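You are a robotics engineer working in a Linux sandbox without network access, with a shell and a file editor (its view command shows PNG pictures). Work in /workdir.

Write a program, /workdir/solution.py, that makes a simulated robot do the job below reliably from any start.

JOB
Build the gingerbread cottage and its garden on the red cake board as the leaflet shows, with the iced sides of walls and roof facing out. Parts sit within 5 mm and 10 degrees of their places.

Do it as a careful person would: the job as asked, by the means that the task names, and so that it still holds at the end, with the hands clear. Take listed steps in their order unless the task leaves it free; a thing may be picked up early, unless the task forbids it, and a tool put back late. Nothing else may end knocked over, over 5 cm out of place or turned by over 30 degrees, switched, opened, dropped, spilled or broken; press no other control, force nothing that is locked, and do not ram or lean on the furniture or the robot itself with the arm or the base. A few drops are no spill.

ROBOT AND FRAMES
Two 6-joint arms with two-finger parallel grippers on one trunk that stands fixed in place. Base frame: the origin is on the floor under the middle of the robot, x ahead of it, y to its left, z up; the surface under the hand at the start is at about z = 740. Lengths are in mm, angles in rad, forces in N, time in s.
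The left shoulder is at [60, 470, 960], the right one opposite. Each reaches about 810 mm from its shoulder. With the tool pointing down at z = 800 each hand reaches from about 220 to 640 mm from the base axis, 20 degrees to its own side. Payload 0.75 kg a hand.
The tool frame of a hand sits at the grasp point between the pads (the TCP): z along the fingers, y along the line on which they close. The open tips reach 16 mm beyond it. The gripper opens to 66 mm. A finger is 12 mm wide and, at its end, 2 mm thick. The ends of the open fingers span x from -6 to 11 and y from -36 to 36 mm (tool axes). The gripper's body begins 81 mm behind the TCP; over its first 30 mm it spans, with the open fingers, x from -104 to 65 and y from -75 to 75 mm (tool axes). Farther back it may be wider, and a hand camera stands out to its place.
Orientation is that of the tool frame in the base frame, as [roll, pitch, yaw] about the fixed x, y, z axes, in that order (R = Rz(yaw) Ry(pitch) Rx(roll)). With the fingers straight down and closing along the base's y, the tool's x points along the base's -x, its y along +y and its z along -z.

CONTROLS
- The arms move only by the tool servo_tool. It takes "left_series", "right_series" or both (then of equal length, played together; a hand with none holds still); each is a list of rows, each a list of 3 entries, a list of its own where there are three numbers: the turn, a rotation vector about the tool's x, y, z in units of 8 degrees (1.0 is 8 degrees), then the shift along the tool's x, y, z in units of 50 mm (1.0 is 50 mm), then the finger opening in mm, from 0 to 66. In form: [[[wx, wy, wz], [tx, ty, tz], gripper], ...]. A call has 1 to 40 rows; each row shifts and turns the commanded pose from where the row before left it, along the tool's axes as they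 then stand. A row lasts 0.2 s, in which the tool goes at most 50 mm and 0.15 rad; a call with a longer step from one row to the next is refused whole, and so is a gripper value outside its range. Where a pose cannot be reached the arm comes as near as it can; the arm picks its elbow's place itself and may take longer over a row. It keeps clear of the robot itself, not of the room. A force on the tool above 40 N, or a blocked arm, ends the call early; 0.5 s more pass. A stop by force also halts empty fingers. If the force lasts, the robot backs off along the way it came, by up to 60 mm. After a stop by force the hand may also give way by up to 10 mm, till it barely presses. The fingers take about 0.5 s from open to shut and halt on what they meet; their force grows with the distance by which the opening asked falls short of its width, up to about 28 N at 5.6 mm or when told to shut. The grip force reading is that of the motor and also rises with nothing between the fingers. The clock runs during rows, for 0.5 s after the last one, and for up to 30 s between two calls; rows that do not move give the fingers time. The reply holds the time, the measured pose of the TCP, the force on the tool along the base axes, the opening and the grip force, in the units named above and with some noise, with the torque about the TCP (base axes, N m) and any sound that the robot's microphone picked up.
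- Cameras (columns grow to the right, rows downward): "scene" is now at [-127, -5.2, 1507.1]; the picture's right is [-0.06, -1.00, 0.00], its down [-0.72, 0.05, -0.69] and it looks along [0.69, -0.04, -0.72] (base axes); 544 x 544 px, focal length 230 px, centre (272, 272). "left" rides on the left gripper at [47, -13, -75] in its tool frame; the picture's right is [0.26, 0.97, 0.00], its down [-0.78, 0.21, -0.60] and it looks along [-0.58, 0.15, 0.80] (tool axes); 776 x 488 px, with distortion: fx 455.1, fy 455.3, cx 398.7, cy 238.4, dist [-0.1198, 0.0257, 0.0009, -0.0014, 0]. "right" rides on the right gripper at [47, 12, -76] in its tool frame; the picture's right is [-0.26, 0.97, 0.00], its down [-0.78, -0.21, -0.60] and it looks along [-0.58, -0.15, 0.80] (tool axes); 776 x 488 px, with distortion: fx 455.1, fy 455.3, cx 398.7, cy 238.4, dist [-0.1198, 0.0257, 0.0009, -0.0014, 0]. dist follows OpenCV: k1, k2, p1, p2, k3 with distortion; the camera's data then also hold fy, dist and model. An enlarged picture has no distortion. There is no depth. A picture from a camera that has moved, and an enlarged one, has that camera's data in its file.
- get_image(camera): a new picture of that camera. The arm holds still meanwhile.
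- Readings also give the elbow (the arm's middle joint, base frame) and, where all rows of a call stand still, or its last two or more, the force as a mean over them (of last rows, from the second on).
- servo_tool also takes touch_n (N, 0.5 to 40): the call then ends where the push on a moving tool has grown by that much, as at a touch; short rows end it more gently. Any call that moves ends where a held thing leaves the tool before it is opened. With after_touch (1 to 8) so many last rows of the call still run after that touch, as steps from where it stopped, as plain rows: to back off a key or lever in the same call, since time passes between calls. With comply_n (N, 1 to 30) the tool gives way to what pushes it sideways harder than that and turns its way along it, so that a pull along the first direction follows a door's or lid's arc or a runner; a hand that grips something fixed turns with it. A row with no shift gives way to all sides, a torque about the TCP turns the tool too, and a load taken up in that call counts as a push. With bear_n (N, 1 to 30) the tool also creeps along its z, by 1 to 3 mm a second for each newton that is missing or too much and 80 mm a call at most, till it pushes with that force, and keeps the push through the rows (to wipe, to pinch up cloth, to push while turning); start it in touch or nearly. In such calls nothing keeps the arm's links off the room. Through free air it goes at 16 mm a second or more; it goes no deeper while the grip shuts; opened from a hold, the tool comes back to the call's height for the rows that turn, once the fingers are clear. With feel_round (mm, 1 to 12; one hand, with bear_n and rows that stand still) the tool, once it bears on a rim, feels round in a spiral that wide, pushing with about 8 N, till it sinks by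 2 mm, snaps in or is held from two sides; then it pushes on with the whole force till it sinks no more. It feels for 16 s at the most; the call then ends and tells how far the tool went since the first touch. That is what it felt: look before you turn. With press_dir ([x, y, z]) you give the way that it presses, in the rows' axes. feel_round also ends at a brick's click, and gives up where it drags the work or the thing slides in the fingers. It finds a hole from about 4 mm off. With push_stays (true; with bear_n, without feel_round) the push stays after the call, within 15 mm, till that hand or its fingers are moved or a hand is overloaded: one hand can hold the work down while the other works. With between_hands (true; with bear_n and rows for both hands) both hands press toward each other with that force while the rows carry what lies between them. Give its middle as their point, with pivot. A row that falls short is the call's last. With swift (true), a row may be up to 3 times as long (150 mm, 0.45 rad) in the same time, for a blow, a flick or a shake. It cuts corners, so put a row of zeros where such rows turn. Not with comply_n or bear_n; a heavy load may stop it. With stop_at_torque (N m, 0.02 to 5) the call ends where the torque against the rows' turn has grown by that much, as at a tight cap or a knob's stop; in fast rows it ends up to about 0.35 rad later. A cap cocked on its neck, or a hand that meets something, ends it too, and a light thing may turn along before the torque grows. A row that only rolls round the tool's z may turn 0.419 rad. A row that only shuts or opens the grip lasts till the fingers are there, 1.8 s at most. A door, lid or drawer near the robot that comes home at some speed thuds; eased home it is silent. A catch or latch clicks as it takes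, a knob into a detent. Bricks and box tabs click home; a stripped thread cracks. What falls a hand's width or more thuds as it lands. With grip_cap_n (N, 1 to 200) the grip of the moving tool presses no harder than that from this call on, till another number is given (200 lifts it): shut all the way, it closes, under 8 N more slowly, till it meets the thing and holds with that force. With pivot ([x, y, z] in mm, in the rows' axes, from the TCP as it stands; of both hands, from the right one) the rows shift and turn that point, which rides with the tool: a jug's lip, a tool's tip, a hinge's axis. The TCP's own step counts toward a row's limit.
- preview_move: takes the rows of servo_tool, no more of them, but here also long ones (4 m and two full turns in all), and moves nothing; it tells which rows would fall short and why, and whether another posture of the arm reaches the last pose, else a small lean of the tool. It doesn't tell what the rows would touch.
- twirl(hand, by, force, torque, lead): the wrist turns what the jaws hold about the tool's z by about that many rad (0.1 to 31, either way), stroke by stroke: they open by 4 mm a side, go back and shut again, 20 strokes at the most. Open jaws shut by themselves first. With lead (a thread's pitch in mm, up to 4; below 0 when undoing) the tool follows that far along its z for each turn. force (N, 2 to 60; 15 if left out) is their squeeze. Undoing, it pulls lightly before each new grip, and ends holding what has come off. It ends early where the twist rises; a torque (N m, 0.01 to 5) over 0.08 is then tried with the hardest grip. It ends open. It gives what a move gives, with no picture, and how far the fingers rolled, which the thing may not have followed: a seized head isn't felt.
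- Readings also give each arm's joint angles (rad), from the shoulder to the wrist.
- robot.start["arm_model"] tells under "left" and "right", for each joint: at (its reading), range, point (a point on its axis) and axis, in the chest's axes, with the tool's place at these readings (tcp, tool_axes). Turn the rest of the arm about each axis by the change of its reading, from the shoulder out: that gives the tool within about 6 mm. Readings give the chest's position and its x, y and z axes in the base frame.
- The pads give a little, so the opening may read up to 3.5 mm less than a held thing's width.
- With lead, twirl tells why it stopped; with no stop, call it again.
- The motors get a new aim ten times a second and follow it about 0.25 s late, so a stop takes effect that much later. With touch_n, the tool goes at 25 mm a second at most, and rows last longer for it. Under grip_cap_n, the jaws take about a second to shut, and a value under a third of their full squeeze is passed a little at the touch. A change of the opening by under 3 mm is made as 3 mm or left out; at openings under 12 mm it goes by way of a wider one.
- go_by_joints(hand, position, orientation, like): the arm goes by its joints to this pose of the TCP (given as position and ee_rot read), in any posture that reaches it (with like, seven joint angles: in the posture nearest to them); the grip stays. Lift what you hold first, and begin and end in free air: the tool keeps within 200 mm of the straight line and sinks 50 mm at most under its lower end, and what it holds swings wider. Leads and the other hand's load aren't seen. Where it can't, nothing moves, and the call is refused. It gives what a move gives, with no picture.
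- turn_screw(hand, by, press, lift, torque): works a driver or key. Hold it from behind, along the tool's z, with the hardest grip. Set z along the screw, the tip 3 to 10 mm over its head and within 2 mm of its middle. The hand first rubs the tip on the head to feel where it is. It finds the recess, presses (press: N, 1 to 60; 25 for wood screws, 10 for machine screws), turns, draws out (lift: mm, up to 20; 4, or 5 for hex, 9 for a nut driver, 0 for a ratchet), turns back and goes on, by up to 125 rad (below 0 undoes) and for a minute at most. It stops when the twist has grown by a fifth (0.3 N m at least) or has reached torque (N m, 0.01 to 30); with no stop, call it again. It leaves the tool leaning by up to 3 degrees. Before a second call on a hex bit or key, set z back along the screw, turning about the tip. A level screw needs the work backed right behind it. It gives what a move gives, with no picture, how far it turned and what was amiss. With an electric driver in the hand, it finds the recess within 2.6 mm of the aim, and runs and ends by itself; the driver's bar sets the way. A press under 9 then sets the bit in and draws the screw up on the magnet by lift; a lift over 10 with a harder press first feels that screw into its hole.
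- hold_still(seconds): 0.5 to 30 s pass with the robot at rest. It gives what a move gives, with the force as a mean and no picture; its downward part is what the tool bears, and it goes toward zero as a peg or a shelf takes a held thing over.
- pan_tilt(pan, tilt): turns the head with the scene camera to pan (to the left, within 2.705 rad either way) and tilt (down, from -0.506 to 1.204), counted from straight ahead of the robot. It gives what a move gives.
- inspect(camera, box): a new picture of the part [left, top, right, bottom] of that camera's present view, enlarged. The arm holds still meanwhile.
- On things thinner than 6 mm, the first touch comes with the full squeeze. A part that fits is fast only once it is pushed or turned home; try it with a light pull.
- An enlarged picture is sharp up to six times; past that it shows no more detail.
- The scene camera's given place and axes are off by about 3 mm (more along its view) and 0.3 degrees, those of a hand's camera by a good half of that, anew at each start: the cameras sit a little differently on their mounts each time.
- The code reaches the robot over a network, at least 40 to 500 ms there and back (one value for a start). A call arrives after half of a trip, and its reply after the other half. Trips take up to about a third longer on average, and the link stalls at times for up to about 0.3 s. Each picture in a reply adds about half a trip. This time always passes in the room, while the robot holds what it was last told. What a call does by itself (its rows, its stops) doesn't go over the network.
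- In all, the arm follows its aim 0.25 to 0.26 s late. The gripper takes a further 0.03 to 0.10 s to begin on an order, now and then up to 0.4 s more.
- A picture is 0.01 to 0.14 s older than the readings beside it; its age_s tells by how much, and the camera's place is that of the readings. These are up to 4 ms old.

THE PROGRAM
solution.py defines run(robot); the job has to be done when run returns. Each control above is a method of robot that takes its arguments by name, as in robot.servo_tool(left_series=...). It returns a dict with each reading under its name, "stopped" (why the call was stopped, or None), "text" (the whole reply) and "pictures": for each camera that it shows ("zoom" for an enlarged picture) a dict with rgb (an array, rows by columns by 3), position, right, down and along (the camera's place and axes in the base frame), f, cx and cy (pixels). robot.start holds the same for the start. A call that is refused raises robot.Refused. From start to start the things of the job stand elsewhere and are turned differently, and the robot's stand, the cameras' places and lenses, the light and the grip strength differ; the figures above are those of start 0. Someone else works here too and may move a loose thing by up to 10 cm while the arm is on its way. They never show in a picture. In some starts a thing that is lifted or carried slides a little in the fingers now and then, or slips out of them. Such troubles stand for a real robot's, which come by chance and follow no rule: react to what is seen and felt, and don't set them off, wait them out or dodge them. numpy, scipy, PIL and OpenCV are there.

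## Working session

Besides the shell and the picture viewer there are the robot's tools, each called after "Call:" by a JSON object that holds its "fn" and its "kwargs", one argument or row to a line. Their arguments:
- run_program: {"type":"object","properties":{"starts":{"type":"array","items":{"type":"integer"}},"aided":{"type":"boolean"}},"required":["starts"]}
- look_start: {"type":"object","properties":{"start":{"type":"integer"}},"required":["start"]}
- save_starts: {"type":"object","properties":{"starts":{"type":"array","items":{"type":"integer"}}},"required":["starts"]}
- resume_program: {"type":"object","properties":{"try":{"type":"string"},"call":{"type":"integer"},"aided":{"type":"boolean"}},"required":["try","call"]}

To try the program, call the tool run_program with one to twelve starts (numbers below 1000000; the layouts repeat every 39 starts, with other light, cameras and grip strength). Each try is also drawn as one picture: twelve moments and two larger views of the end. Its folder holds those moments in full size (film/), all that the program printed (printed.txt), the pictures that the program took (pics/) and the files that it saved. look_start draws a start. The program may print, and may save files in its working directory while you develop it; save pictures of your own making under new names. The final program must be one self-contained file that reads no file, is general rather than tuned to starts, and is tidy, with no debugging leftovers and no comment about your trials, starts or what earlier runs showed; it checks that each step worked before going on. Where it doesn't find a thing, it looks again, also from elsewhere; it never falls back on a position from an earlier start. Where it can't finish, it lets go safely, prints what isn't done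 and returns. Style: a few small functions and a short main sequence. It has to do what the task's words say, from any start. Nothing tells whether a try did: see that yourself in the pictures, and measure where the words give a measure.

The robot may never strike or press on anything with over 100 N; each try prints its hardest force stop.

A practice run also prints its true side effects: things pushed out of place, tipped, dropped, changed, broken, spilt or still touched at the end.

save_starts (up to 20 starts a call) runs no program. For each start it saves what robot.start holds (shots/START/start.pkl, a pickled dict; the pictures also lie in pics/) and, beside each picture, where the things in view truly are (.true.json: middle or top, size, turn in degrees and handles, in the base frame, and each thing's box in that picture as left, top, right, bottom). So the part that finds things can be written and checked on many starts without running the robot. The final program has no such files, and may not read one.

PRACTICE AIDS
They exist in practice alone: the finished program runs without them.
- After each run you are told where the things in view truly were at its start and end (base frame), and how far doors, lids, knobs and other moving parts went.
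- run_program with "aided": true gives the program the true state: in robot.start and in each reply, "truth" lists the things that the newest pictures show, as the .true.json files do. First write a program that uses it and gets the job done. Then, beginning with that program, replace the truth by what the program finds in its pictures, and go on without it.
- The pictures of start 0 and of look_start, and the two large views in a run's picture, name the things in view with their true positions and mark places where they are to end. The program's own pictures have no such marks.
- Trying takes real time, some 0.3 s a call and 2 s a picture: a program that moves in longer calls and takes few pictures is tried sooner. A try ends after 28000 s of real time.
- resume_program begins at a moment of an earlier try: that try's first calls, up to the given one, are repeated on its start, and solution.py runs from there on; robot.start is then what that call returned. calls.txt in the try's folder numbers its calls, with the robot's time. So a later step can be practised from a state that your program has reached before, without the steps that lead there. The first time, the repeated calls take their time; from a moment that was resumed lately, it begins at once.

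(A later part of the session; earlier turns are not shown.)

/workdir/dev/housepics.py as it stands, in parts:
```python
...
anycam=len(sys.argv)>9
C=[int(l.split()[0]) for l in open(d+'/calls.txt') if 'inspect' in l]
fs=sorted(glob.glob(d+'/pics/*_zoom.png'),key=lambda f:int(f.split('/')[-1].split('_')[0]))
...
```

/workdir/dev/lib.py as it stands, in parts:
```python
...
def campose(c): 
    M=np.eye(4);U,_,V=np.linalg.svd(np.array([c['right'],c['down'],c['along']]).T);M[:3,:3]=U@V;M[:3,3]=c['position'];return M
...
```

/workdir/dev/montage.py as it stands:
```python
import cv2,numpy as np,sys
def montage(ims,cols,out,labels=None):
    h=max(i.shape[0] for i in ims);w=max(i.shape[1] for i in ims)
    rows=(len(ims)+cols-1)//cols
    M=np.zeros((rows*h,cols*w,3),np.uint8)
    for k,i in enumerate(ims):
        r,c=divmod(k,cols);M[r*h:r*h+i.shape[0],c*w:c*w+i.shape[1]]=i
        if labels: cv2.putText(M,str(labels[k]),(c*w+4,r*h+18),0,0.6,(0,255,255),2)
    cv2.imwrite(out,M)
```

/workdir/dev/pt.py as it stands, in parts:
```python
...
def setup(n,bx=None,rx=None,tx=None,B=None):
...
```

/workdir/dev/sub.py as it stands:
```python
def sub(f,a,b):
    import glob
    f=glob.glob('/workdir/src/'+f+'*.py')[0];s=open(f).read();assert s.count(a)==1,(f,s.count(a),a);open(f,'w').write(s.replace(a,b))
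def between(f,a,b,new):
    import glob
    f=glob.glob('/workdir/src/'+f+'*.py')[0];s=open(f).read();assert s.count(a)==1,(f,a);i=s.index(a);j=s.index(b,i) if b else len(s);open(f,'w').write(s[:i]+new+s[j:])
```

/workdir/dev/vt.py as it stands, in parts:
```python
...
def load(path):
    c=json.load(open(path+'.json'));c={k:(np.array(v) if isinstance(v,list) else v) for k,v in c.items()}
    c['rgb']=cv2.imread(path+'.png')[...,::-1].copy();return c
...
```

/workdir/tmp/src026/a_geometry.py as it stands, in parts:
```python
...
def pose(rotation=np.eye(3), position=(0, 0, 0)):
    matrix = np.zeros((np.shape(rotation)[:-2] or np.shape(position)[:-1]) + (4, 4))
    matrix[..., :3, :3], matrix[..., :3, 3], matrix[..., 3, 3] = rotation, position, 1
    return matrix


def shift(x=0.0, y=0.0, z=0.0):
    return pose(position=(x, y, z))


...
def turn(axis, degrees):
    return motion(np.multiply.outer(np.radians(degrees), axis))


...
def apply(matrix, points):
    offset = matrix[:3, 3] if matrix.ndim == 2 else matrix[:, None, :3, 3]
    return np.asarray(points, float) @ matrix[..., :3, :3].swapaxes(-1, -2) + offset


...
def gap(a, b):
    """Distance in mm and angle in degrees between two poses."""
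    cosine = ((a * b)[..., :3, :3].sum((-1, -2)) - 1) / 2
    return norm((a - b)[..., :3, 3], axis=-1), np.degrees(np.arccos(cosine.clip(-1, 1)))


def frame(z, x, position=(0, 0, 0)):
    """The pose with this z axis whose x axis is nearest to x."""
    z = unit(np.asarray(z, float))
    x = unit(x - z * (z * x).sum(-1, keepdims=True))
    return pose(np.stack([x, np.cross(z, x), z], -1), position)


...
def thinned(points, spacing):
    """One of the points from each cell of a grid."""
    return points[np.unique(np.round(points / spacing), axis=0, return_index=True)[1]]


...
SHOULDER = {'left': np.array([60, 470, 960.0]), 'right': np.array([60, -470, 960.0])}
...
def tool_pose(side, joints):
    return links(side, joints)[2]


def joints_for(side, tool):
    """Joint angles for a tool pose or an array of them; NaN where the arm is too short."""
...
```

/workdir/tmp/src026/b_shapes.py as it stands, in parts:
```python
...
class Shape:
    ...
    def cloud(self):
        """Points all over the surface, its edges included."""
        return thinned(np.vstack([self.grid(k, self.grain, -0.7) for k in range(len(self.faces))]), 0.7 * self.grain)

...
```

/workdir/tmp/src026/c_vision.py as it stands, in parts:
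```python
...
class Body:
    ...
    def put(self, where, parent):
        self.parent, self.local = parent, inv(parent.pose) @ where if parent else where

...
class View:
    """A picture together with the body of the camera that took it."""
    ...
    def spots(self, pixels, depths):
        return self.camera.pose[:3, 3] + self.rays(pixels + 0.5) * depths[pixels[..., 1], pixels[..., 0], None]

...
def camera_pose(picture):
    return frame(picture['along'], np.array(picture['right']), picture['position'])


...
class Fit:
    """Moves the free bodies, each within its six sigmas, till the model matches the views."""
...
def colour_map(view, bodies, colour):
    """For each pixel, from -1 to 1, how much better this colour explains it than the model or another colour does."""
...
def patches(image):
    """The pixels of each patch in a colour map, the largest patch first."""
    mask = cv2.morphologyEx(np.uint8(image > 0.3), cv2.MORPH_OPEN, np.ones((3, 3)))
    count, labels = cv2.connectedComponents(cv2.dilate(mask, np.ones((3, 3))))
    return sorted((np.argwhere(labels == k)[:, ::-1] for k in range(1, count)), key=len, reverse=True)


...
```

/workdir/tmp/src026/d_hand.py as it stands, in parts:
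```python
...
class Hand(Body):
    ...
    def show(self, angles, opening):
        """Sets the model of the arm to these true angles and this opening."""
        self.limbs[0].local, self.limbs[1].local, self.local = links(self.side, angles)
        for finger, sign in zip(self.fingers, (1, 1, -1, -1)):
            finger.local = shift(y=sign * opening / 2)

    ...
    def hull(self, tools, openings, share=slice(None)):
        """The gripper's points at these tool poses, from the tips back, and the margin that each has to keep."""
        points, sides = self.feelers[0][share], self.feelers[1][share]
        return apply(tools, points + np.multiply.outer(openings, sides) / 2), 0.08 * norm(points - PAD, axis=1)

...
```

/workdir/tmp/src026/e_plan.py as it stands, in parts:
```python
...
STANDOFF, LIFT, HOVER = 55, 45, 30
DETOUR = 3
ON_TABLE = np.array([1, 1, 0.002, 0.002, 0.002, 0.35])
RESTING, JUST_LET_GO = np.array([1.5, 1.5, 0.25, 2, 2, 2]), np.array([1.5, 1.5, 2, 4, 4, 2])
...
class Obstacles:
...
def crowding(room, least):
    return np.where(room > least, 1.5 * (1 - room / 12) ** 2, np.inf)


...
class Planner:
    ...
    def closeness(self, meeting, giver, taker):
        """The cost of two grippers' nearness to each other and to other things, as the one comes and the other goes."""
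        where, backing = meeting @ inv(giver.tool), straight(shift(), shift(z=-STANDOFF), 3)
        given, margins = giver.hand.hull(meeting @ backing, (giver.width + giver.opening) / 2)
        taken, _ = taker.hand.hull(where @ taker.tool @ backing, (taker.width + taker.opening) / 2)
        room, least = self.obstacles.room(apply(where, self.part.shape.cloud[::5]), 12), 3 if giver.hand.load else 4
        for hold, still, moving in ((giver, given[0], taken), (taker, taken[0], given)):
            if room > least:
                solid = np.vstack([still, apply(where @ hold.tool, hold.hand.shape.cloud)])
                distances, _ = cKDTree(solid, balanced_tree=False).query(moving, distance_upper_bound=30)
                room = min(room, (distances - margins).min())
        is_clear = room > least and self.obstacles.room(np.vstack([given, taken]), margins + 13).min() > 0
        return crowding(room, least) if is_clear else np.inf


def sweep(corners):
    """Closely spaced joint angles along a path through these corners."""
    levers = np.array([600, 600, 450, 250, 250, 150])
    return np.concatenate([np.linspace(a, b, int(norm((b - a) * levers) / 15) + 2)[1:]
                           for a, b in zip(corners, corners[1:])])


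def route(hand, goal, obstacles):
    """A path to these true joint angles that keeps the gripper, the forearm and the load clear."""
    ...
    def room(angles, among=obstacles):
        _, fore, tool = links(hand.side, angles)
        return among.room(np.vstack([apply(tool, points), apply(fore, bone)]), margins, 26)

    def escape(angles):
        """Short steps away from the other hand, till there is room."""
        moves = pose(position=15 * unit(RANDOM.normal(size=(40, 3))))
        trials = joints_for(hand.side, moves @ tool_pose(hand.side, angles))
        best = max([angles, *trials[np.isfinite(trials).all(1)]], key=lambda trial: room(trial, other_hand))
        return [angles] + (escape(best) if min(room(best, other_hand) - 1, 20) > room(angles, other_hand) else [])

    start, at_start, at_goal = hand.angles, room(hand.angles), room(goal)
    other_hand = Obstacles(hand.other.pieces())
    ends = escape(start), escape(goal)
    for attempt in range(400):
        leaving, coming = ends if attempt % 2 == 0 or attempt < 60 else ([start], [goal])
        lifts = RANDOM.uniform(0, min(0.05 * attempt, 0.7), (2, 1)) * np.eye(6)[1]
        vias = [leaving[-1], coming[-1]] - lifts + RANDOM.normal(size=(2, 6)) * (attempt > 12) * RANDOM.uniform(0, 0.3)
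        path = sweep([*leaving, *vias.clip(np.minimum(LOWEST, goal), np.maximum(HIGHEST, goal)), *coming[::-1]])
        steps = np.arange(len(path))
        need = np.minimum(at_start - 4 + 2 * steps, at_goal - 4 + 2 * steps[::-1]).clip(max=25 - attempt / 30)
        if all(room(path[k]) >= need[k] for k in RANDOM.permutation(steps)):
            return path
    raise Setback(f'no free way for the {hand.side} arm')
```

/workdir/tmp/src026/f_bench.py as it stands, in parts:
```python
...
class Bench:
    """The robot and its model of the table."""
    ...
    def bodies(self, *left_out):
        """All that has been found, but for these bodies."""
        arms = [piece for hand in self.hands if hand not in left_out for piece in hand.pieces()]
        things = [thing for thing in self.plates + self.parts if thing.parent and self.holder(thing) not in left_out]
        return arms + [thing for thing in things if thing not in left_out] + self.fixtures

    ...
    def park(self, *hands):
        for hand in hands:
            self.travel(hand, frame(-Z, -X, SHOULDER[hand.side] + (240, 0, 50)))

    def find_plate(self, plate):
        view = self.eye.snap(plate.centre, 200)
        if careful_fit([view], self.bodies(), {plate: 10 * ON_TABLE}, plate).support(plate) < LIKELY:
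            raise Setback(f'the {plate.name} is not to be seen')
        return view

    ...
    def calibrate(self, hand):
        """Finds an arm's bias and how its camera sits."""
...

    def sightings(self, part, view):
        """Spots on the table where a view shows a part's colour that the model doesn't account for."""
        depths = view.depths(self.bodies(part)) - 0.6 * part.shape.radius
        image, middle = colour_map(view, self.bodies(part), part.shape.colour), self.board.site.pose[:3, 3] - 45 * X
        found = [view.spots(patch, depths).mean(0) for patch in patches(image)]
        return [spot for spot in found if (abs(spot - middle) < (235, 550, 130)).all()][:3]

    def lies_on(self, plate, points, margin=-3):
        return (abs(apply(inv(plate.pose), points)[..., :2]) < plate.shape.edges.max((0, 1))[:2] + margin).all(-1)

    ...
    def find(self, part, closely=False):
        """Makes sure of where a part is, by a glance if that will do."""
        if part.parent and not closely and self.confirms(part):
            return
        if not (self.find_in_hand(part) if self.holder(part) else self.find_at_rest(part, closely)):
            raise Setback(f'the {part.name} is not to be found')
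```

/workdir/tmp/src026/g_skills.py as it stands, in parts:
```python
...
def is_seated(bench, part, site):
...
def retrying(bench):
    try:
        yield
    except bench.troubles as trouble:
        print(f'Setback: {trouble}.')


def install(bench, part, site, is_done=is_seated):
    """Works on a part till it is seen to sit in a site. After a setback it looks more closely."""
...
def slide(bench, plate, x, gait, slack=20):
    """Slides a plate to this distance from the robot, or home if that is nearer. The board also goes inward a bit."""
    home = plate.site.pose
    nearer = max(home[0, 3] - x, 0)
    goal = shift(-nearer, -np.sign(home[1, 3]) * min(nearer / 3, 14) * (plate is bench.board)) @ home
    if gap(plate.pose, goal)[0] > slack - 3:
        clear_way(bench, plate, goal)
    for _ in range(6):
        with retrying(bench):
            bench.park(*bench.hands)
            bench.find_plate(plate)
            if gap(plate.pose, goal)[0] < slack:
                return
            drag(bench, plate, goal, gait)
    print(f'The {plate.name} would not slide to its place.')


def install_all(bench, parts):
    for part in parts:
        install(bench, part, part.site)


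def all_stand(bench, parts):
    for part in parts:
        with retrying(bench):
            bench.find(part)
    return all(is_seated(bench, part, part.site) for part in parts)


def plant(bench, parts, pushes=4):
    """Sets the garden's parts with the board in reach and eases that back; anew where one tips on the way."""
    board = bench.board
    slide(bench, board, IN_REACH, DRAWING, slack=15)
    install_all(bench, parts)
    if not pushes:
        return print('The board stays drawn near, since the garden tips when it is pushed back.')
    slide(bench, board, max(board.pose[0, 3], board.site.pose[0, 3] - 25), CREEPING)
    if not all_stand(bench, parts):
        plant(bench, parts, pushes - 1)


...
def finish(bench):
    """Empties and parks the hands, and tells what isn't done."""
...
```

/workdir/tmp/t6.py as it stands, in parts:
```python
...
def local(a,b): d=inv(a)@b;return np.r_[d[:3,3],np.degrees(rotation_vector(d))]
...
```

```bash
cd /workdir && cat dev/ps.py | head -70; cat dev/lib.py | head -40; nproc
```

```text
# planner-only simulation: ps.py LAYOUTS PARTS "(x,dy)" seed
import sys;sys.path.insert(0,'/workdir/dev')
from pt import *
def sim(B,part,rg):
    o=[]
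    for step in range(9):
        holder=B.holder(part);lv=[]
        orig=B.plan
        def pl(p_,s,least=2.5): lv.append(least);return orig(p_,s,least)
        B.plan=pl
        try: plan,site=B.plan(part,part.site)
        except Setback: o.append('XX');break
        finally: del B.plan
        rel='~'*(len(lv)-1)
        def grab(hold):
            h=hold.hand;h.hold=hold;h.load=part;h.pinch.local=shift(*PAD)
            tool=hold.tool@shift(*PAD)@shift(rg.normal()*.8,0,rg.normal()*.8)@turn(Y,rg.normal()*1.5)@shift(*-PAD)
            part.put(h.pose@inv(tool),h.pinch)
        if not holder:
            o.append(plan.hold.hand.side[0]+rel);grab(plan.hold)
        elif plan.taker:
            o.append('>'+rel);holder.load=None;grab(plan.taker)
        else:
            t=site.seat()@plan.hold.tool;q=joints_for(holder.side,t)-holder.bias
            holder.load=None;part.put(site.seat(),site.parent)
            if site is part.site: o.append(f'{rel}{plan.cost:.1f}'+('!%.2f'%q[1])*int(q[1]>1.12));break
            o.append('_'+rel)
    else: o.append('LOOP')
    for h in B.hands: h.load=None
    part.put(part.site.pose,B.board)
    return ''.join(o)
if __name__=='__main__':
    x,dy=eval(sys.argv[3]);only=eval(sys.argv[2]);seed=int(sys.argv[4])
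    for n in eval(sys.argv[1]):
        t0=time.time();rg=np.random.default_rng(n+100*seed);B=setup(n);o=[];home=B.board.pose.copy()
        for h in B.hands: h.bias=np.radians(rg.normal(size=6)*[1,1.4,2,2.5,2.5,2]);h.show(h.angles,h.opening)
        def dr(p_,drift,yaw):
            m=p_.pose.copy()
            if m[0,3]>x+11:
                m[0,3]=x+rg.normal()*2;m[1,3]+=np.clip(-m[1,3],-dy,dy)+drift+rg.normal()*1.5;p_.put(m@turn(Z,yaw),B.table)
        s=1 if home[1,3]>0 else -1
        dr(B.board,s*(5.6+(home[0,3]-485)/50),s*1.1)
        for i,part in enumerate(B.parts):
            if i==2: dr(B.rack,2.5,-.2)
            if i==8: B.rack.local=B.rack.site.local
            if i==17: B.board.local=shift(max(home[0,3]-25-B.board.pose[0,3],0)*(home[0,3]>500))@B.board.local
            if part.parent and i in only: o.append(f'{i}:'+sim(B,part,rg))
            part.put(part.site.pose,B.board)
        print(n,np.round(home[:2,3]).astype(int),' '.join(o),f'{time.time()-t0:.0f}s',flush=True)
import os
for k in('OMP_NUM_THREADS','OPENBLAS_NUM_THREADS'): os.environ[k]='1'
# loads src/*.py into one namespace with tunable parameters
import glob,json,os,sys,pickle,time
import numpy as np,cv2
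sys.path.insert(0,'/workdir/dev')
from montage import montage
from vt import load,tagged
PF='/workdir/dev/params.json'
PARAMS=json.load(open(PF)) if os.path.exists(PF) else {}
DEFAULTS={}
def p(name,v): DEFAULTS.setdefault(name,v);return PARAMS.get(name,v)
def source(which='abcdefgh'): return ''.join(open(f).read() for f in sorted(glob.glob('/workdir/src/*.py')) if os.path.basename(f)[0] in which)
def use(ns,which='abc'): ns['p']=p;exec(compile(source(which),'src','exec'),ns)
def campose(c): 
    M=np.eye(4);U,_,V=np.linalg.svd(np.array([c['right'],c['down'],c['along']]).T);M[:3,:3]=U@V;M[:3,3]=c['position'];return M
def overlay(view,bodies,zoom=1,crop=None):
    import copy
    v=copy.copy(view);v.focal=view.focal*zoom;v.centre=view.centre*zoom;v.size=view.size*zoom
    keys,colours,owners=v.render(bodies,1);c=colours[keys&0xFFFF]
    im=cv2.resize(view.rgb,None,fx=zoom,fy=zoom,interpolation=cv2.INTER_CUBIC)[...,::-1].copy()
    o=owners[keys&0xFFFF]
    e=np.zeros(keys.shape,bool);e[:-1]|=(np.abs(c[1:]-c[:-1]).max(2)>14)|(o[1:]!=o[:-1]);e[:,:-1]|=(np.abs(c[:,1:]-c[:,:-1]).max(2)>14)|(o[:,1:]!=o[:,:-1])
    im[e]=(im[e]*.3+np.array([255,255,0])*.7).astype(np.uint8)
    return im
2
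```

```bash
cd /workdir && cat dev/pt.py | head -40; cat > dev/rt.py <<'E'
import sys;sys.path.insert(0,'/workdir/dev')
from pt import *
import json,glob
d='/workdir/runs/027_start224907'
C=[int(l.split()[0]) for l in open(d+'/calls.txt') if 'inspect' in l]
fs=dict(zip(C,sorted(glob.glob(d+'/pics/*_zoom.json'),key=lambda f:int(f.split('/')[-1].split('_')[0]))))
B=setup(33);B.board.local=shift(443,-76,B.board.local[2,3])@turn(Z,-1.5)
for part in B.parts[:9]: part.put(part.site.pose,B.board)
L,R=B.hands
L.joints=joints_for('left',frame(-Z,-X,SHOULDER['left']+(240,0,50)));L.show(L.angles,66)
t0=campose(json.load(open(fs[991])))@inv(R.camera.local);t1=campose(json.load(open(fs[995])))@inv(R.camera.local)
q0,q1=joints_for('right',t0),joints_for('right',t1)
print(t0.round(2),q0.round(2));print(t1.round(2),q1.round(2))
tree=B.parts[9];R.joints=q0;R.opening=5;R.show(q0,5);R.load=tree
tree.put(shift(z=45)@tree.pose,R.pinch)
ob=Obstacles(B.bodies(R));house=Obstacles(B.parts[:8])
pts,mar=R.hull(np.eye(4),5);load=apply(inv(R.pose)@tree.pose,thinned(tree.shape.cloud,7));P=np.vstack([pts,load])
for k in range(12):
    path=route(R,q1,ob);T=tool_pose('right',path);dist,deg=gap(T[:-1],T[1:]);rows=np.maximum(dist,6*deg).sum()/38
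    D=house.tree.query(apply(T,P))[0];m=D.min(1);i=m.argmin()
    print(len(path),'rows %.0f'%rows,'min %.0f at'%m[i],i,P[D[i].argmin()].round(),apply(T[i],P)[D[i].argmin()].round(),m[-60::4].round())
E
cd dev && python rt.py
```

```text
import sys;sys.path.insert(0,'/workdir/dev')
from lib import *
np.set_printoptions(precision=2,suppress=True,linewidth=200)
use(globals(),'abcdefg')
class R:
    Refused=KeyError
    def __init__(s,n): s.start=pickle.load(open(f'/workdir/shots/{n}/start.pkl','rb'))
LAY=pickle.load(open('/workdir/dev/layouts.pkl','rb'))
def setup(n,bx=None,rx=None,tx=None,B=None):
    B=B or Bench(R(n));L=LAY[n];b=L['board'].copy();b[:2,3]=np.round((b[:2,3]-[35,15])/50)*50+[35,15]
    B.fixtures[1].local=b.copy();r=L['rack'].copy();t=L['tray'].copy()
    if bx: b[0,3]=min(b[0,3],bx)
    if rx: r[0,3]=min(r[0,3],rx)
    if tx: t[0,3]=min(t[0,3],tx)
    for p_,m in zip(B.plates,(b,r,t)): p_.put(m,B.table);p_.site.local=m
    def place(part,t):
        part.put(shift(*t['centre'])@turn(Z,t['yaw'])@turn(Y,t['tilt'])@shift(*-part.shape.middle),B.table)
    lol=[t for t in L['truth'] if 'lolli' in t['name']];gum=[t for t in L['truth'] if 'gum' in t['name']]
    for part,t in zip([p_ for p_ in B.parts if 'lolli' in p_.name],lol): place(part,t)
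    for part,t in zip([p_ for p_ in B.parts if 'gum' in p_.name],gum): place(part,t)
    return B
def report(B,part):
    try: plan,site=B.plan(part,part.site)
    except Setback:
        return 'XX'
        pk=min(access(h,part.pose@part.turns,part.grasps,LIFT*Z,P.obstacles).min() for h in B.hands);e=min(v.min() for v in P.endings.values())
        return 'XX('+'p'*bool(pk==np.inf)+'e'*bool(e==np.inf)+')'
    return plan.hold.hand.side[0]+('>' if plan.taker else '')+(f'S{np.degrees(np.arccos(site.pose[2,2].clip(-1,1))):.0f}:' if site is not part.site else '')+f'{plan.cost:.1f}'
if __name__=='__main__':
    lim=eval(sys.argv[2])
    for n in eval(sys.argv[1]):
        t0=time.time();B=setup(n,*lim);o=[]
        for part in B.parts:
            if part.parent: o.append(part.name.split()[0][:4]+':'+report(B,part))
            part.put(part.site.pose,B.board)
        print(n,B.board.pose[:2,3],' '.join(o),f'{time.time()-t0:.0f}s',flush=True)
[[   0.07    1.      0.06  550.98]
 [   0.68   -0.09    0.73 -401.48]
 [   0.73   -0.01   -0.68  831.18]
 [   0.      0.      0.      1.  ]] [-0.16  0.73  1.48  0.9   1.21  1.05]
[[  0.53   0.44   0.73 381.08]
 [  0.64  -0.76  -0.   -83.38]
 [  0.55   0.47  -0.69 850.88]
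 [  0.     0.     0.     1.  ]] [ 1.14  0.53  1.78 -1.13  0.82 -1.88]
135 rows 68 min 11 at 134 [ 31. -13.  30.] [414. -54. 842.] [102.  92.  95. 106. 120. 141. 168. 199. 232. 229. 189. 147. 105.  65.  25.]
125 rows 64 min 9 at 123 [ 20. -13.  48.] [417. -51. 835.] [206. 183. 161. 142. 127. 118. 117. 123. 137. 160. 188. 193. 133.  73.  24.]
109 rows 59 min 11 at 108 [ 31. -13.  30.] [414. -54. 842.] [113.  90.  79.  83.  98. 101.  96. 102. 101.  89.  84.  86.  58.  36.  26.]
158 rows 69 min 11 at 157 [ 31. -13.  30.] [414. -54. 842.] [262. 274. 288. 306. 328. 352. 378. 352. 308. 263. 216. 168. 119.  71.  26.]
119 rows 60 min 10 at 117 [ 20. -13.  48.] [416. -48. 835.] [ 63.  47.  46.  61.  81. 110. 147. 189. 233. 270. 302. 239. 166.  94.  31.]
114 rows 63 min 11 at 113 [ 31. -13.  30.] [414. -54. 842.] [148. 131. 114.  87.  65.  53.  61.  82. 109. 144. 182. 175. 122.  71.  25.]
116 rows 59 min 11 at 115 [ 31. -13.  30.] [414. -54. 842.] [ 71.  53.  55.  74. 102. 132. 168. 208. 248. 266. 217. 167. 118.  70.  25.]
122 rows 64 min 11 at 121 [ 31. -13.  30.] [414. -54. 842.] [108.  87.  70.  60.  59.  61.  64.  79. 105. 136. 168. 179. 128.  78.  30.]
132 rows 67 min 11 at 131 [ 31. -13.  30.] [414. -54. 842.] [132. 146. 165. 189. 215. 242. 272. 304. 263. 221. 179. 135.  92.  51.  16.]
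129 rows 69 min 10 at 127 [ 20. -13.  48.] [417. -53. 835.] [185. 191. 200. 211. 226. 245. 268. 293. 317. 284. 230. 176. 121.  67.  23.]
113 rows 60 min 11 at 112 [ 31. -13.  30.] [414. -54. 842.] [102.  99. 101. 106. 115. 131. 153. 180. 211. 243. 193. 145.  98.  54.  16.]
128 rows 63 min 11 at 126 [ 20. -13.  48.] [417. -53. 834.] [160. 173. 192. 216. 246. 281. 318. 353. 343. 286. 230. 174. 119.  66.  21.]
```

```bash
cd /workdir && cp -r src tmp/src027 2>/dev/null; cat dev/sub.py; cat dev/state.py | head -60; wc -l dev/hooks.py; sed -n 1,200p dev/hooks.py | cut -c1-220; python - <<'E'
import pickle,numpy as np
L=pickle.load(open('/workdir/dev/layouts.pkl','rb'))
np.set_printoptions(precision=1,suppress=True)
print(L[33]['board'],L[33]['rack'],L[33]['tray'])
P=[]
for n in range(39):
    b=L[n]['board'][:2,3]
    for t in L[n]['truth']:
        if 'gum' in t['name'] or 'lolli' in t['name']: P.append([*(np.array(t['centre'][:2])-b),n])
P=np.array(P);print(P[np.argsort(-P[:,0])[:8]],P.min(0),P.max(0))
print([t for t in L[33]['truth'] if 'gum' in t['name']])
E
```

```text
def sub(f,a,b):
    import glob
    f=glob.glob('/workdir/src/'+f+'*.py')[0];s=open(f).read();assert s.count(a)==1,(f,s.count(a),a);open(f,'w').write(s.replace(a,b))
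def between(f,a,b,new):
    import glob
    f=glob.glob('/workdir/src/'+f+'*.py')[0];s=open(f).read();assert s.count(a)==1,(f,a);i=s.index(a);j=s.index(b,i) if b else len(s);open(f,'w').write(s[:i]+new+s[j:])
# shared by the run hooks and the offline tools
def nodes_of(B):
    N={'eye':B.eye,'table':B.table,'trunk':B.fixtures[0],'leaflet':B.fixtures[1]}
    N.update({p.name:p for p in B.plates});N.update({f'p{i}':p for i,p in enumerate(B.parts)})
    for h in B.hands: N.update({h.side:h,h.side+'.pinch':h.pinch,h.side+'.cam':h.camera})
    return N
def get_state(B):
    N=nodes_of(B);K={id(v):k for k,v in N.items()}
    S={k:(K.get(id(v.parent)),v.local.copy()) for k,v in N.items()}
    S['homes']=[p.site.local for p in B.plates]
    S['hands']=[dict(joints=h.joints,bias=h.bias,opening=h.opening,doubt=h.doubt,aim=h.aim,lead=h.lead,jaws=h.jaws,hold=h.hold and tuple(h.hold[1:]),load=K.get(id(h.load))) for h in B.hands]
    return S
def set_state(B,S):
    N=nodes_of(B)
    for k,v in N.items(): v.parent,v.local=N.get(S[k][0]),S[k][1].copy()
    for p_,m in zip(B.plates,S.get('homes',[])): p_.site.local=m
    for h,d in zip(B.hands,S['hands']): vars(h).update(d);h.load=N.get(d['load']);h.hold=d.get('hold') and Hold(h,*d['hold']);h.show(h.angles,h.opening)
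106 dev/hooks.py


# ================================================================ DEV HOOKS
import pickle as _pk, time as _tm, traceback as _tb, os as _os, functools as _ft
cv2.setNumThreads(1)
np.set_printoptions(precision=1,suppress=True,linewidth=250)
_D=dict(n=0,t=0,B=None,truth=None,log=None,pk=None)
def _say(*a):
    print(f"[{_D['n']} {_D['t']:.0f}s]",*a,file=_D['log'],flush=True)
def _rec(**k): _pk.dump(dict(k,n=_D['n'],t=_D['t']),_D['pk']);_D['pk'].flush()
class _Robot:
    def __init__(s,r): s.r=r;s.start=r.start;s.Refused=r.Refused
    def __getattr__(s,name):
        def call(**k):
            r=getattr(s.r,name)(**k);_D['n']+=1;_D['t']=r.get('t',_D['t'])
            if r.get('truth'): _D['truth']=r['truth']
            for p_ in r['pictures'].values(): p_['n']=_D['n']
            odd=[l for l in r['text'].split('\n') if any(w in l for w in('heard','stopped','reach','body'))]
            if odd: _say('!!',odd)
            if name!='inspect': _rec(kind='call',name=name,r={a:b for a,b in r.items() if a not in('pictures','text','truth')},aims=[h.aim for h in _D['B'].hands] if _D['B'] else None,ways=[h.lead for h in _D['B'].hands]
            return r
        return call
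def _wrap(owner,name,around):
    f=owner[name] if isinstance(owner,dict) else getattr(owner,name)
    g=_ft.wraps(f)(lambda *a,**k: around(f,*a,**k))
    owner.__setitem__(name,g) if isinstance(owner,dict) else setattr(owner,name,g)
def _init(f,s,*a): f(s,*a);_D['B']=s
_wrap(Bench,'__init__',_init)
def _view(f,s,camera,picture): f(s,camera,picture);s.n=picture.get('n')
_wrap(View,'__init__',_view)
def _dev(a,b):
    d=inv(a)@b;return np.r_[b[:3,3]-a[:3,3],np.degrees(a[:3,:3]@rotation_vector(d))]
def _fit(f,views,bodies,sought,subject,steady={}):
    B=_D['B'];pre=get_state(B);K={id(v):k for k,v in nodes_of(B).items()};p0={n:n.pose for n in sought};t=_tm.process_time();s0=subject.pose@shift(*subject.shape.middle)
    fit=f(views,bodies,sought,subject,steady)
    tr=''
    if _D['truth'] and subject in B.parts and subject.parent:
        c=min(_D['truth'],key=lambda t:norm(np.array(t['centre'])-subject.centre));tr=f"est-true {subject.centre-c['centre']} tilt {c['tilt']}"
    _rec(kind='fit',pre=pre,post=get_state(B),views=[(K[id(v.camera)],v.n) for v in views],sought={K[id(n)]:s for n,s in sought.items()},steady={K[id(n)]:s for n,s in steady.items()},subject=K.get(id(subject)),truth=_D['
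    _say(f"   fit {subject.name} sup {fit.support(subject):.2f} agr",' '.join(f'{fit.agreement(v):.2f}' for v in views),f"w{fit.sigmas[0]/list(sought.values())[0][0] if sought else 0:.0f} cpu {_tm.process_time()-t:.1f}",
         ' '.join(f'{K[id(n)]} {_dev(p0[n],n.pose) if n in B.hands else _dev(pre[K[id(n)]][1],n.local)}' for n in sought if n is not subject),tr)
    return fit
_wrap(globals(),'careful_fit',_fit)
def _fp(f,s,plate):
    r=f(s,plate);_say(f'plate {plate.name} at {plate.pose[:2,3]} off home {_dev(plate.site.pose,plate.pose)}');return r
_wrap(Bench,'find_plate',_fp)
def _steer(f,s,target,*a,**k):
    d=_dev(s.pose,target);n=_D['n'];f(s,target,*a,**k);_say(f'   steer {s.side} {d} left {_dev(target,s.pose)} calls {_D["n"]-n}')
_wrap(Hand,'steer',_steer)
def _home(f,s,target,points=PAD[None],*a):
    n=_D['n'];f(s,target,points,*a);m=shift(*points.mean(0));_say(f'   home {s.side} left {_dev(target@m,s.pose@m)} calls {_D["n"]-n}')
_wrap(Hand,'home_in',_home)
def _travel(f,s,hand,tool,*a):
    n=_D['n'];t=_tm.process_time();f(s,hand,tool,*a)
    if n!=_D['n']: _say(f'   travel {hand.side} to {tool[:3,3]} z {np.round(tool[:3,2]*10)} left {_dev(tool,hand.pose)} q {np.round(hand.joints*10)} bias {np.degrees(hand.bias)} cpu {_tm.process_time()-t:.1f}')
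_wrap(Bench,'travel',_travel)
def _plan(f,s,part,site,*a):
    t=_tm.process_time();plan,to=f(s,part,site,*a)
    if a: _say('relaxed',a);return plan,to
    _say(f"plan {part.name} {plan.hold.hand.side} cost {plan.cost:.1f} pad {apply(plan.hold.tool,PAD)} w {plan.hold.width}",f'-> pad {apply(plan.taker.tool,PAD)}' if plan.taker else '',f'STOPOVER {to.pose[:3,3]} {to.pose
_wrap(Bench,'plan',_plan)
def _grip(f,s,o):
    n=_D['n'];f(s,o)
    if n!=_D['n'] and o<3: _say(f'   shut {s.side} {s.opening}')
_wrap(Hand,'grip',_grip)
def _misfit(f,*a): r=f(*a);_say(f'      misfit h {r[0].mean():.1f} max {r[0].max():.1f} aside {r[1]:.1f}');return r
_wrap(globals(),'misfit',_misfit)
def _named(f,*a,**k):
    _say(f.__name__,*[x.name for x in a if isinstance(x,Body)])
    try: return f(*a,**k)
    except Setback as e: _say('SETBACK',f.__name__,e);raise
for _n in('pick_up','hand_over','ease_in','let_go','drag','set_down','stir'):
    if _n in globals(): _wrap(globals(),_n,_named)
def _advance(f,*a,**k):
    try: return f(*a,**k)
    except Setback as e: _say('SETBACK',e);raise
_wrap(globals(),'advance',_advance)
def _install(f,B,part,*a):
    i=B.parts.index(part)
    if ONLY is not None and i not in ONLY: return True
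    t=_D['t'];r=f(B,part,*a);m=shift(*part.shape.middle);_say('=====' if _D['t']>t else '-----',i,part.name,f"{_D['t']-t:.0f}s",_dev(min(part.site.pose@part.turns,key=lambda a:gap(a,part.pose)[1])@m,part.pose@m));return 
_wrap(globals(),'install',_install)
_wrap(Bench,'find',_advance)
def _snaps(f,s,body,hands):
    _D['views']=f(s,body,hands);_D['pre']=get_state(s);return _D['views']
_wrap(Bench,'snaps',_snaps)
def _identify(f,s,part,spot):
    t=_tm.process_time();former=(part.parent is not None,part.pose);r=f(s,part,spot);K={id(v):k for k,v in nodes_of(s).items()};tr=''
    if _D['truth']:
        c=min(_D['truth'],key=lambda t:norm(np.array(t['centre'])-part.centre));tr=f"est-true {part.centre-c['centre']} tilt {c['tilt']} {c['name']}"
    _rec(kind='fit',what='identify',spot=spot,former=former,pre=_D['pre'],post=get_state(s),views=[(K[id(v.camera)],v.n) for v in _D['views']],subject=K[id(part)],truth=_D['truth'],support=0,ok=r)
    _say(f'identify {part.name} {r} at {part.centre} tilt {np.degrees(np.arccos(part.pose[2,2])):.0f} on',part.parent and part.parent.name,f'cpu {_tm.process_time()-t:.1f}',tr);return r
_wrap(Bench,'identify',_identify)
def _fih(f,s,part):
    t=_tm.process_time();p0=part.parent.local;r=f(s,part);K={id(v):k for k,v in nodes_of(s).items()};tr=''
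    if _D['truth']:
        c=min(_D['truth'],key=lambda t:norm(np.array(t['centre'])-part.centre));tr=f"est-true {part.centre-c['centre']} tilt {c['tilt']} {c['name']}"
    _rec(kind='fit',what='identify',spot=part.centre,former=None,pre=_D['pre'],post=get_state(s),views=[(K[id(v.camera)],v.n) for v in _D['views']],subject=K[id(part)],truth=_D['truth'],support=0,ok=r)
    _say(f'in hand {part.name} {r} pinch {_dev(p0,part.parent.local)} cpu {_tm.process_time()-t:.1f}',tr);return r
_wrap(Bench,'find_in_hand',_fih)
_run=run
def run(robot):
    _D['log']=open('dev.log','w');_D['pk']=open('dev.pkl','wb');_pk.dump(robot.start,open('start.pkl','wb'))
    try: (globals().get('experiment') or _run)(_Robot(robot))
    except Exception: _say(_tb.format_exc());print(_tb.format_exc()[-700:])
    _say('END cpu',_tm.process_time());_rec(kind='end',post=get_state(_D['B']))
[[  1.   -0.    0.  480.5]
 [  0.    1.    0.  -74.9]
 [ -0.   -0.    1.  752. ]
 [  0.    0.    0.    1. ]] [[  1.   0.   0. 475.]
 [  0.   1.   0. 200.]
 [  0.   0.   1. 752.]
 [  0.   0.   0.   1.]] [[   1.     0.     0.   475.4]
 [   0.     1.     0.  -375. ]
 [   0.     0.     1.   752. ]
 [   0.     0.     0.     1. ]]
[[ 144.  -278.2    9. ]
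 [ 131.5 -393.5   24. ]
 [ 131.  -325.6    0. ]
 [ 124.4 -377.8   26. ]
 [ 122.  -362.7   11. ]
 [ 121.4 -280.6   36. ]
 [ 120.2 -372.5    4. ]
 [ 113.9 -294.5   34. ]] [-172.6 -423.7    0. ] [ 144.  -128.5   38. ]
[{'name': 'gumdrop', 'centre': [331.0, -263.0, 762.0], 'size': [18.0, 18.0, 20.0], 'yaw': -136.0, 'tilt': 0, 'foot_top_z': [752.0, 772.0]}]
```

```bash
cd /workdir && grep -n "identify purple\|plan purple" runs/022_start72/dev.log | cut -c1-200; python - <<'E'
import sys;sys.path.insert(0,'/workdir/dev')
from sub import *
between('f','    def sightings(self','    def lies_on(','''    def is_on_table(self, spot):
        """Whether a spot is on the part of the table within reach; the leaflet's pictures don't count."""
        x, y, z = spot - self.board.site.pose[:3, 3]
        return -280 < x < (190 if abs(y) < 245 else 320) and abs(y) < 550 and abs(z) < 130

    def sightings(self, part, view):
        """Spots on the table where a view shows a part's colour that the model doesn't account for."""
        depths = view.depths(self.bodies(part)) - 0.6 * part.shape.radius
        image = colour_map(view, self.bodies(part), part.shape.colour)
        return list(filter(self.is_on_table, [view.spots(patch, depths).mean(0) for patch in patches(image)]))[:3]

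''')
between('e','        room, least = self.obstacles.room(apply(where, self.part.shape.cloud','\n\ndef sweep(','''        berth = self.obstacles.room(apply(where, self.part.shape.cloud[::5]), 15, BERTH)
        room, least = 12 * (berth > 0), 3 if giver.hand.load else 4
        for hold, still, moving in ((giver, given[0], taken), (taker, taken[0], given)):
            if room > least:
                solid = np.vstack([still, apply(where @ hold.tool, hold.hand.shape.cloud)])
                distances, _ = cKDTree(solid, balanced_tree=False).query(moving, distance_upper_bound=30)
                room = min(room, (distances - margins).min())
        if room > least:
            berth = min(berth, self.obstacles.room(np.vstack([given, taken]), margins + 13, BERTH).min())
        return crowding(room, least) + 3 * (1 - berth / BERTH) ** 2 if berth > 0 else np.inf
''')
sub('e','DETOUR = 3\n','DETOUR, BERTH = 3, 25\n')
sub('e','margins, 26)','margins, 41)')
sub('e','''        need = np.minimum(at_start - 4 + 2 * steps, at_goal - 4 + 2 * steps[::-1]).clip(max=25 - attempt / 30)
''','''        most = max(40 - attempt / 4, 25 - attempt / 30)
        need = np.minimum(at_start + 2 * steps, at_goal + 2 * steps[::-1]).clip(max=most + 4) - 4
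''')
sub('e','start, at_start, at_goal = hand.angles, room(hand.angles), room(goal)','start, at_start, at_goal = hand.angles, min(room(hand.angles), 26), min(room(goal), 26)')
sub('g','''def plant(bench, parts, pushes=4):''','''def mend_roof(bench, roofs, chimney):
    """A chimney out of place may tell of a shifted roof panel, which is set back with the chimney out of the way."""
    if not all_stand(bench, [chimney]) and not all_stand(bench, roofs):
        install(bench, chimney, *chimney.holders)
    install_all(bench, [part for part in (*roofs, chimney) if not is_seated(bench, chimney, chimney.site)])


def plant(bench, parts, pushes=4):''')
sub('g','''    install_all(bench, parts)
    if not pushes:''','''    install_all(bench, parts)
    mend_roof(bench, bench.parts[5:7], bench.parts[7])
    if not pushes:''')
E
diff -r tmp/src026 src; cat > dev/win.py <<'E'
import sys;sys.path.insert(0,'/workdir/dev')
from pt import *
for d in sorted(glob.glob('/workdir/runs/02[4567]_*')):
    n=int(d.split('start')[-1]);B=setup(n%39)
    for p_ in B.parts:
        if p_.is_round: p_.parent=None
    for h in B.hands: h.joints=joints_for(h.side,frame(-Z,-X,SHOULDER[h.side]+(240,0,50)));h.show(h.angles,66)
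    f=sorted(glob.glob(d+'/pics/*_zoom.png'),key=lambda f:int(f.split('/')[-1].split('_')[0]))[0]
    pic=json.load(open(f[:-4]+'.json'));pic['rgb']=cv2.imread(f)[...,::-1].copy()
    B.eye.local=camera_pose(pic);v=View(B.eye,pic);o=[]
    for i in(11,15,17):
        S=np.array([s-B.board.site.pose[:3,3] for s in B.sightings(B.parts[i],v)]).reshape(-1,3)
        o.append(f'{len(S)} {S[S[:,0]>=170].round().tolist()}')
    print(n,n%39,*o,flush=True)
E
cd dev && timeout 300 python win.py
```

```text
58:[57 138s] identify purple gumdrop True at [ 334.9 -265.   762.1] tilt 1 on table cpu 7.3 est-true [ 3.9 -2.   0.1] tilt 0 gumdrop
1085:[1423 2461s] plan purple gumdrop right cost 0.6 pad [ 0.  -0.  11.5] w 17.5   cpu 4.4
1099:[1440 2495s] plan purple gumdrop right cost 0.2 pad [-1.8 -0.8 13.7] w 17.5   cpu 0.1
1140:[1500 2582s] identify purple gumdrop True at [ 683.7 -414.2  749.3] tilt 86 on table cpu 7.7 est-true [ 159.7 -214.2  -38.7] tilt 0 tree cookie
1142:[1500 2582s] plan purple gumdrop right cost 1.1 pad [ 0.   0.  11.5] w 17.5   cpu 1.1
1155:[1519 2624s] plan purple gumdrop right cost 0.1 pad [-3.1  0.3  9.1] w 17.5  STOPOVER [ 363.7 -395.4  760.1] [ 0.5  0.9 -0. ] cpu 20.1
1177:[1543 2680s] plan purple gumdrop right cost 1.0 pad [ 0.   0.  11.5] w 17.5   cpu 1.9
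1191:[1559 2710s] plan purple gumdrop right cost 0.5 pad [-1.9  0.9 11.5] w 17.5   cpu 0.0
diff -r tmp/src026/e_plan.py src/e_plan.py
8c8
< DETOUR = 3
---
> DETOUR, BERTH = 3, 25
242c242,243
<         room, least = self.obstacles.room(apply(where, self.part.shape.cloud[::5]), 12), 3 if giver.hand.load else 4
---
>         berth = self.obstacles.room(apply(where, self.part.shape.cloud[::5]), 15, BERTH)
>         room, least = 12 * (berth > 0), 3 if giver.hand.load else 4
248,249c249,251
<         is_clear = room > least and self.obstacles.room(np.vstack([given, taken]), margins + 13).min() > 0
<         return crowding(room, least) if is_clear else np.inf
---
>         if room > least:
>             berth = min(berth, self.obstacles.room(np.vstack([given, taken]), margins + 13, BERTH).min())
>         return crowding(room, least) + 3 * (1 - berth / BERTH) ** 2 if berth > 0 else np.inf
270c272
<         return among.room(np.vstack([apply(tool, points), apply(fore, bone)]), margins, 26)
---
>         return among.room(np.vstack([apply(tool, points), apply(fore, bone)]), margins, 41)
279c281
<     start, at_start, at_goal = hand.angles, room(hand.angles), room(goal)
---
>     start, at_start, at_goal = hand.angles, min(room(hand.angles), 26), min(room(goal), 26)
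288c290,291
<         need = np.minimum(at_start - 4 + 2 * steps, at_goal - 4 + 2 * steps[::-1]).clip(max=25 - attempt / 30)
---
>         most = max(40 - attempt / 4, 25 - attempt / 30)
>         need = np.minimum(at_start + 2 * steps, at_goal + 2 * steps[::-1]).clip(max=most + 4) - 4
diff -r tmp/src026/f_bench.py src/f_bench.py
242a243,247
>     def is_on_table(self, spot):
>         """Whether a spot is on the part of the table within reach; the leaflet's pictures don't count."""
>         x, y, z = spot - self.board.site.pose[:3, 3]
>         return -280 < x < (190 if abs(y) < 245 else 320) and abs(y) < 550 and abs(z) < 130
> 
246,248c251,252
<         image, middle = colour_map(view, self.bodies(part), part.shape.colour), self.board.site.pose[:3, 3] - 45 * X
<         found = [view.spots(patch, depths).mean(0) for patch in patches(image)]
<         return [spot for spot in found if (abs(spot - middle) < (235, 550, 130)).all()][:3]
---
>         image = colour_map(view, self.bodies(part), part.shape.colour)
>         return list(filter(self.is_on_table, [view.spots(patch, depths).mean(0) for patch in patches(image)]))[:3]
diff -r tmp/src026/g_skills.py src/g_skills.py
313a314,320
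> def mend_roof(bench, roofs, chimney):
>     """A chimney out of place may tell of a shifted roof panel, which is set back with the chimney out of the way."""
>     if not all_stand(bench, [chimney]) and not all_stand(bench, roofs):
>         install(bench, chimney, *chimney.holders)
>     install_all(bench, [part for part in (*roofs, chimney) if not is_seated(bench, chimney, chimney.site)])
> 
> 
318a326
>     mend_roof(bench, bench.parts[5:7], bench.parts[7])
110 32 3 [[189.0, -163.0, 43.0]] 2 [] 2 []
41 2 3 [[184.0, -144.0, 30.0]] 2 [] 0 []
48 9 3 [[176.0, -292.0, 3.0], [186.0, -165.0, 35.0]] 2 [] 2 []
50 11 3 [[185.0, -82.0, 31.0], [187.0, -56.0, 37.0], [186.0, -108.0, 32.0]] 2 [] 1 []
54 15 2 [[251.0, -272.0, 2.0]] 2 [] 2 []
58 19 3 [[190.0, -202.0, 45.0], [190.0, -185.0, 44.0]] 2 [] 2 []
59 20 3 [[184.0, -144.0, 32.0]] 2 [] 2 []
61 22 3 [[185.0, -199.0, 28.0], [185.0, -182.0, 29.0]] 2 [] 2 []
69 30 2 [] 2 [] 2 []
70 31 3 [[186.0, -143.0, 35.0]] 2 [] 0 []
79 1 3 [[185.0, -150.0, 31.0]] 2 [] 2 []
99 21 3 [[185.0, -159.0, 32.0]] 2 [] 2 []
119 2 3 [[188.0, -153.0, 39.0]] 2 [] 0 []
123 6 3 [[188.0, -105.0, 38.0]] 2 [] 2 []
129 12 3 [[188.0, -110.0, 39.0]] 2 [] 2 []
130 13 3 [[189.0, -133.0, 45.0], [189.0, -151.0, 45.0]] 1 [] 2 []
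135 18 2 [] 1 [] 1 []
139 22 3 [[183.0, -197.0, 29.0], [183.0, -180.0, 29.0]] 2 [] 2 []
140 23 3 [[189.0, -120.0, 42.0], [189.0, -104.0, 42.0]] 2 [] 2 []
142 25 1 [] 1 [] 2 []
144 27 3 [[187.0, -160.0, 38.0]] 2 [] 2 []
145 28 3 [[184.0, -116.0, 30.0], [190.0, -11.0, 46.0]] 2 [] 2 []
148 31 3 [[185.0, -131.0, 31.0]] 2 [] 0 []
152 35 3 [[187.0, -137.0, 38.0]] 2 [] 2 [[192.0, -350.0, -5.0]]
163816 16 3 [[188.0, -101.0, 41.0], [189.0, -85.0, 41.0]] 1 [] 0 []
219717 30 3 [[189.0, -173.0, 43.0]] 2 [] 2 []
259467 0 3 [[186.0, -79.0, 36.0]] 2 [] 2 []
262552 4 3 [[185.0, -144.0, 29.0]] 2 [] 2 []
53722 19 2 [[187.0, -196.0, 36.0]] 2 [] 2 []
549430 37 3 [[189.0, -161.0, 43.0], [190.0, -136.0, 46.0]] 2 [] 2 []
553025 5 3 [[182.0, -167.0, 25.0]] 2 [] 2 []
610289 17 2 [] 2 [] 2 []
642858 21 3 [[185.0, -145.0, 30.0]] 2 [] 2 []
695612 8 3 [[186.0, -174.0, 35.0]] 2 [] 3 []
72901 10 3 [[187.0, -147.0, 40.0]] 2 [] 2 []
768112 7 3 [[189.0, -102.0, 43.0]] 2 [] 1 []
186045 15 1 [] 2 [] 2 []
224907 33 2 [[184.0, -90.0, 29.0]] 2 [[197.0, -317.0, -6.0]] 0 []
285806 14 3 [[185.0, -120.0, 35.0], [185.0, -137.0, 36.0]] 2 [] 2 []
291144 9 3 [[179.0, -290.0, 3.0], [186.0, -153.0, 37.0]] 2 [] 2 []
342920 32 3 [[188.0, -166.0, 40.0]] 2 [] 2 []
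346331 11 3 [[186.0, -85.0, 35.0], [187.0, -111.0, 37.0]] 2 [] 1 []
361960 1 3 [[181.0, -147.0, 24.0]] 2 [] 2 []
412562 20 3 [[185.0, -144.0, 32.0]] 2 [] 2 []
455484 3 3 [[181.0, -188.0, 21.0]] 2 [] 0 []
647619 24 3 [[184.0, -156.0, 30.0]] 2 [] 1 []
751985 26 3 [[185.0, -119.0, 31.0]] 2 [] 2 []
820277 29 2 [] 2 [] 2 []
```

```bash
cd /workdir && python - <<'E'
import sys;sys.path.insert(0,'/workdir/dev')
from sub import *
sub('f','(190 if abs(y) < 245 else 320)','(170 if abs(y) < 245 else 320)')
sub('g','''        install(bench, chimney, *chimney.holders)
    install_all(bench, [part for part in (*roofs, chimney) if not is_seated(bench, chimney, chimney.site)])
''','''        install(bench, chimney, *chimney.holders)
        install_all(bench, [*roofs, chimney])
''')
sub('g','''        with retrying(bench):
            bench.find(part)
    return all(''','''        with retrying(bench):
            bench.park(*bench.hands)
            bench.find(part)
    return all(''')
E
cat > dev/exp_mend.py <<'E'

def experiment(robot):
    pics={c:robot.get_image(camera=c) for c in('scene','left','right')}
    robot.start=dict(pics['right']);robot.start['pictures']={c:pics[c]['pictures'][c] for c in pics}
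    B=Bench(robot)
    for p_,m in zip(B.plates,(shift(443,-76,752)@turn(Z,-1.5),shift(475,200,752),shift(475,-375,752))): p_.put(m,B.table)
    B.fixtures[1].local=shift(485,-85,752)
    for part in B.parts[:16]: part.put(part.site.pose,B.board)
    views=[B.find_plate(p_) for p_ in B.plates]
    Fit(views,B.bodies(),{B.eye:(3,3,5,.3,.3,.3)}|dict.fromkeys(B.plates,3*ON_TABLE),rough=())
    for p_ in B.plates: p_.site.local=p_.local
    B.board.site.local=shift(485,-85,752)
    for h in B.hands: B.calibrate(h)
    try:
        plant(B,B.parts[16:17])
        install_all(B,B.parts[4:5]+B.parts[7:17])
    except B.troubles as t: print('Stopped',t)
    finish(B)
E
sed -e "s#/workdir/src/#/workdir/tmp/src026/#" dev/lib.py > /dev/null
mkdir -p tmp/old && for f in lib pt ps; do sed -e "s#/workdir/src/#/workdir/tmp/src026/#; s#sys.path.insert(0,'/workdir/dev')#sys.path[:0]=['/workdir/tmp/old','/workdir/dev']#" dev/$f.py > tmp/old/$f.py; done
(cd dev && timeout 280 python ps.py "[33,5,16,21,11,10,0,26]" "[0,1,2,3,4,5,6,7,8,9,10,13,14]" "(441,14)" 1 > ../tmp/new.txt 2>&1 &) ; (cd tmp/old && timeout 280 python ps.py "[33,5,16,21,11,10,0,26]" "[0,1,2,3,4,5,6,7,8,9,10,13,14]" "(441,14)" 1 > ../old.txt 2>&1); sleep 20; cat tmp/old.txt; echo; cat tmp/new.txt
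```

```text
33 [485 -85] 0:l0.4 1:l>0.0 2:l0.0 3:l_l>0.0 4:l_r0.0 5:r0.5 6:l0.2 7:l0.0 8:r>0.0 9:r>0.2 10:r0.0 13:r0.0 14:r0.0 69s
5 [585 -35] 0:l0.0 1:l0.4 2:l0.0 3:l_l0.9 4:l0.5 5:l>>0.2 6:l0.3 7:l0.2 8:r>0.2 9:r>0.0 10:r0.0 13:r0.1 14:r0.0 50s
16 [ 435 -135] 0:r0.0 1:r0.9 2:l0.3 3:l>0.0 4:l_r0.0 5:r0.2 6:l>0.6 7:l1.0 8:r>0.2 9:r0.0 10:r0.0 13:r0.0 14:r0.0 47s
21 [435  65] 0:l0.0 1:l0.2 2:l0.0 3:l0.2 4:l0.2 5:l0.3 6:l0.2 7:l0.0 8:r>0.0 9:r>0.0 10:r0.0 13:r0.2 14:r0.0 36s
11 [ 435 -135] 0:r0.0 1:l>0.5 2:l0.2 3:l>0.2 4:l_r0.1 5:r0.3 6:l>>>0.7 7:l1.0!1.13 8:r>0.3 9:r0.2 10:r0.0 13:r0.0 14:r0.0 62s

33 [485 -85] 0:l0.4 1:l>0.0 2:l0.0 3:l_l>0.0 4:l_r0.0 5:r0.5 6:l0.2 7:l0.0 8:r>0.0 9:r>0.2 10:r0.0 13:r0.0 14:r0.0 91s
5 [585 -35] 0:l0.0 1:l0.4 2:l0.0 3:l_l0.9 4:l0.5 5:l>>0.2 6:l0.3 7:l0.2 8:r>0.2 9:r>0.0 10:r0.0 13:r0.1 14:r0.0 70s
16 [ 435 -135] 0:r0.0 1:r0.9 2:l0.3 3:l>0.0 4:l_r0.0 5:r0.2 6:l>0.6 7:l1.0 8:r>0.1 9:r0.0 10:r0.0 13:r0.0 14:r0.0 61s
21 [435  65] 0:l0.0 1:l0.2 2:l0.0 3:l0.2 4:l0.2 5:l0.3 6:l0.2 7:l0.0 8:r>0.4 9:r>0.0 10:r0.0 13:r0.2 14:r0.0 43s
```

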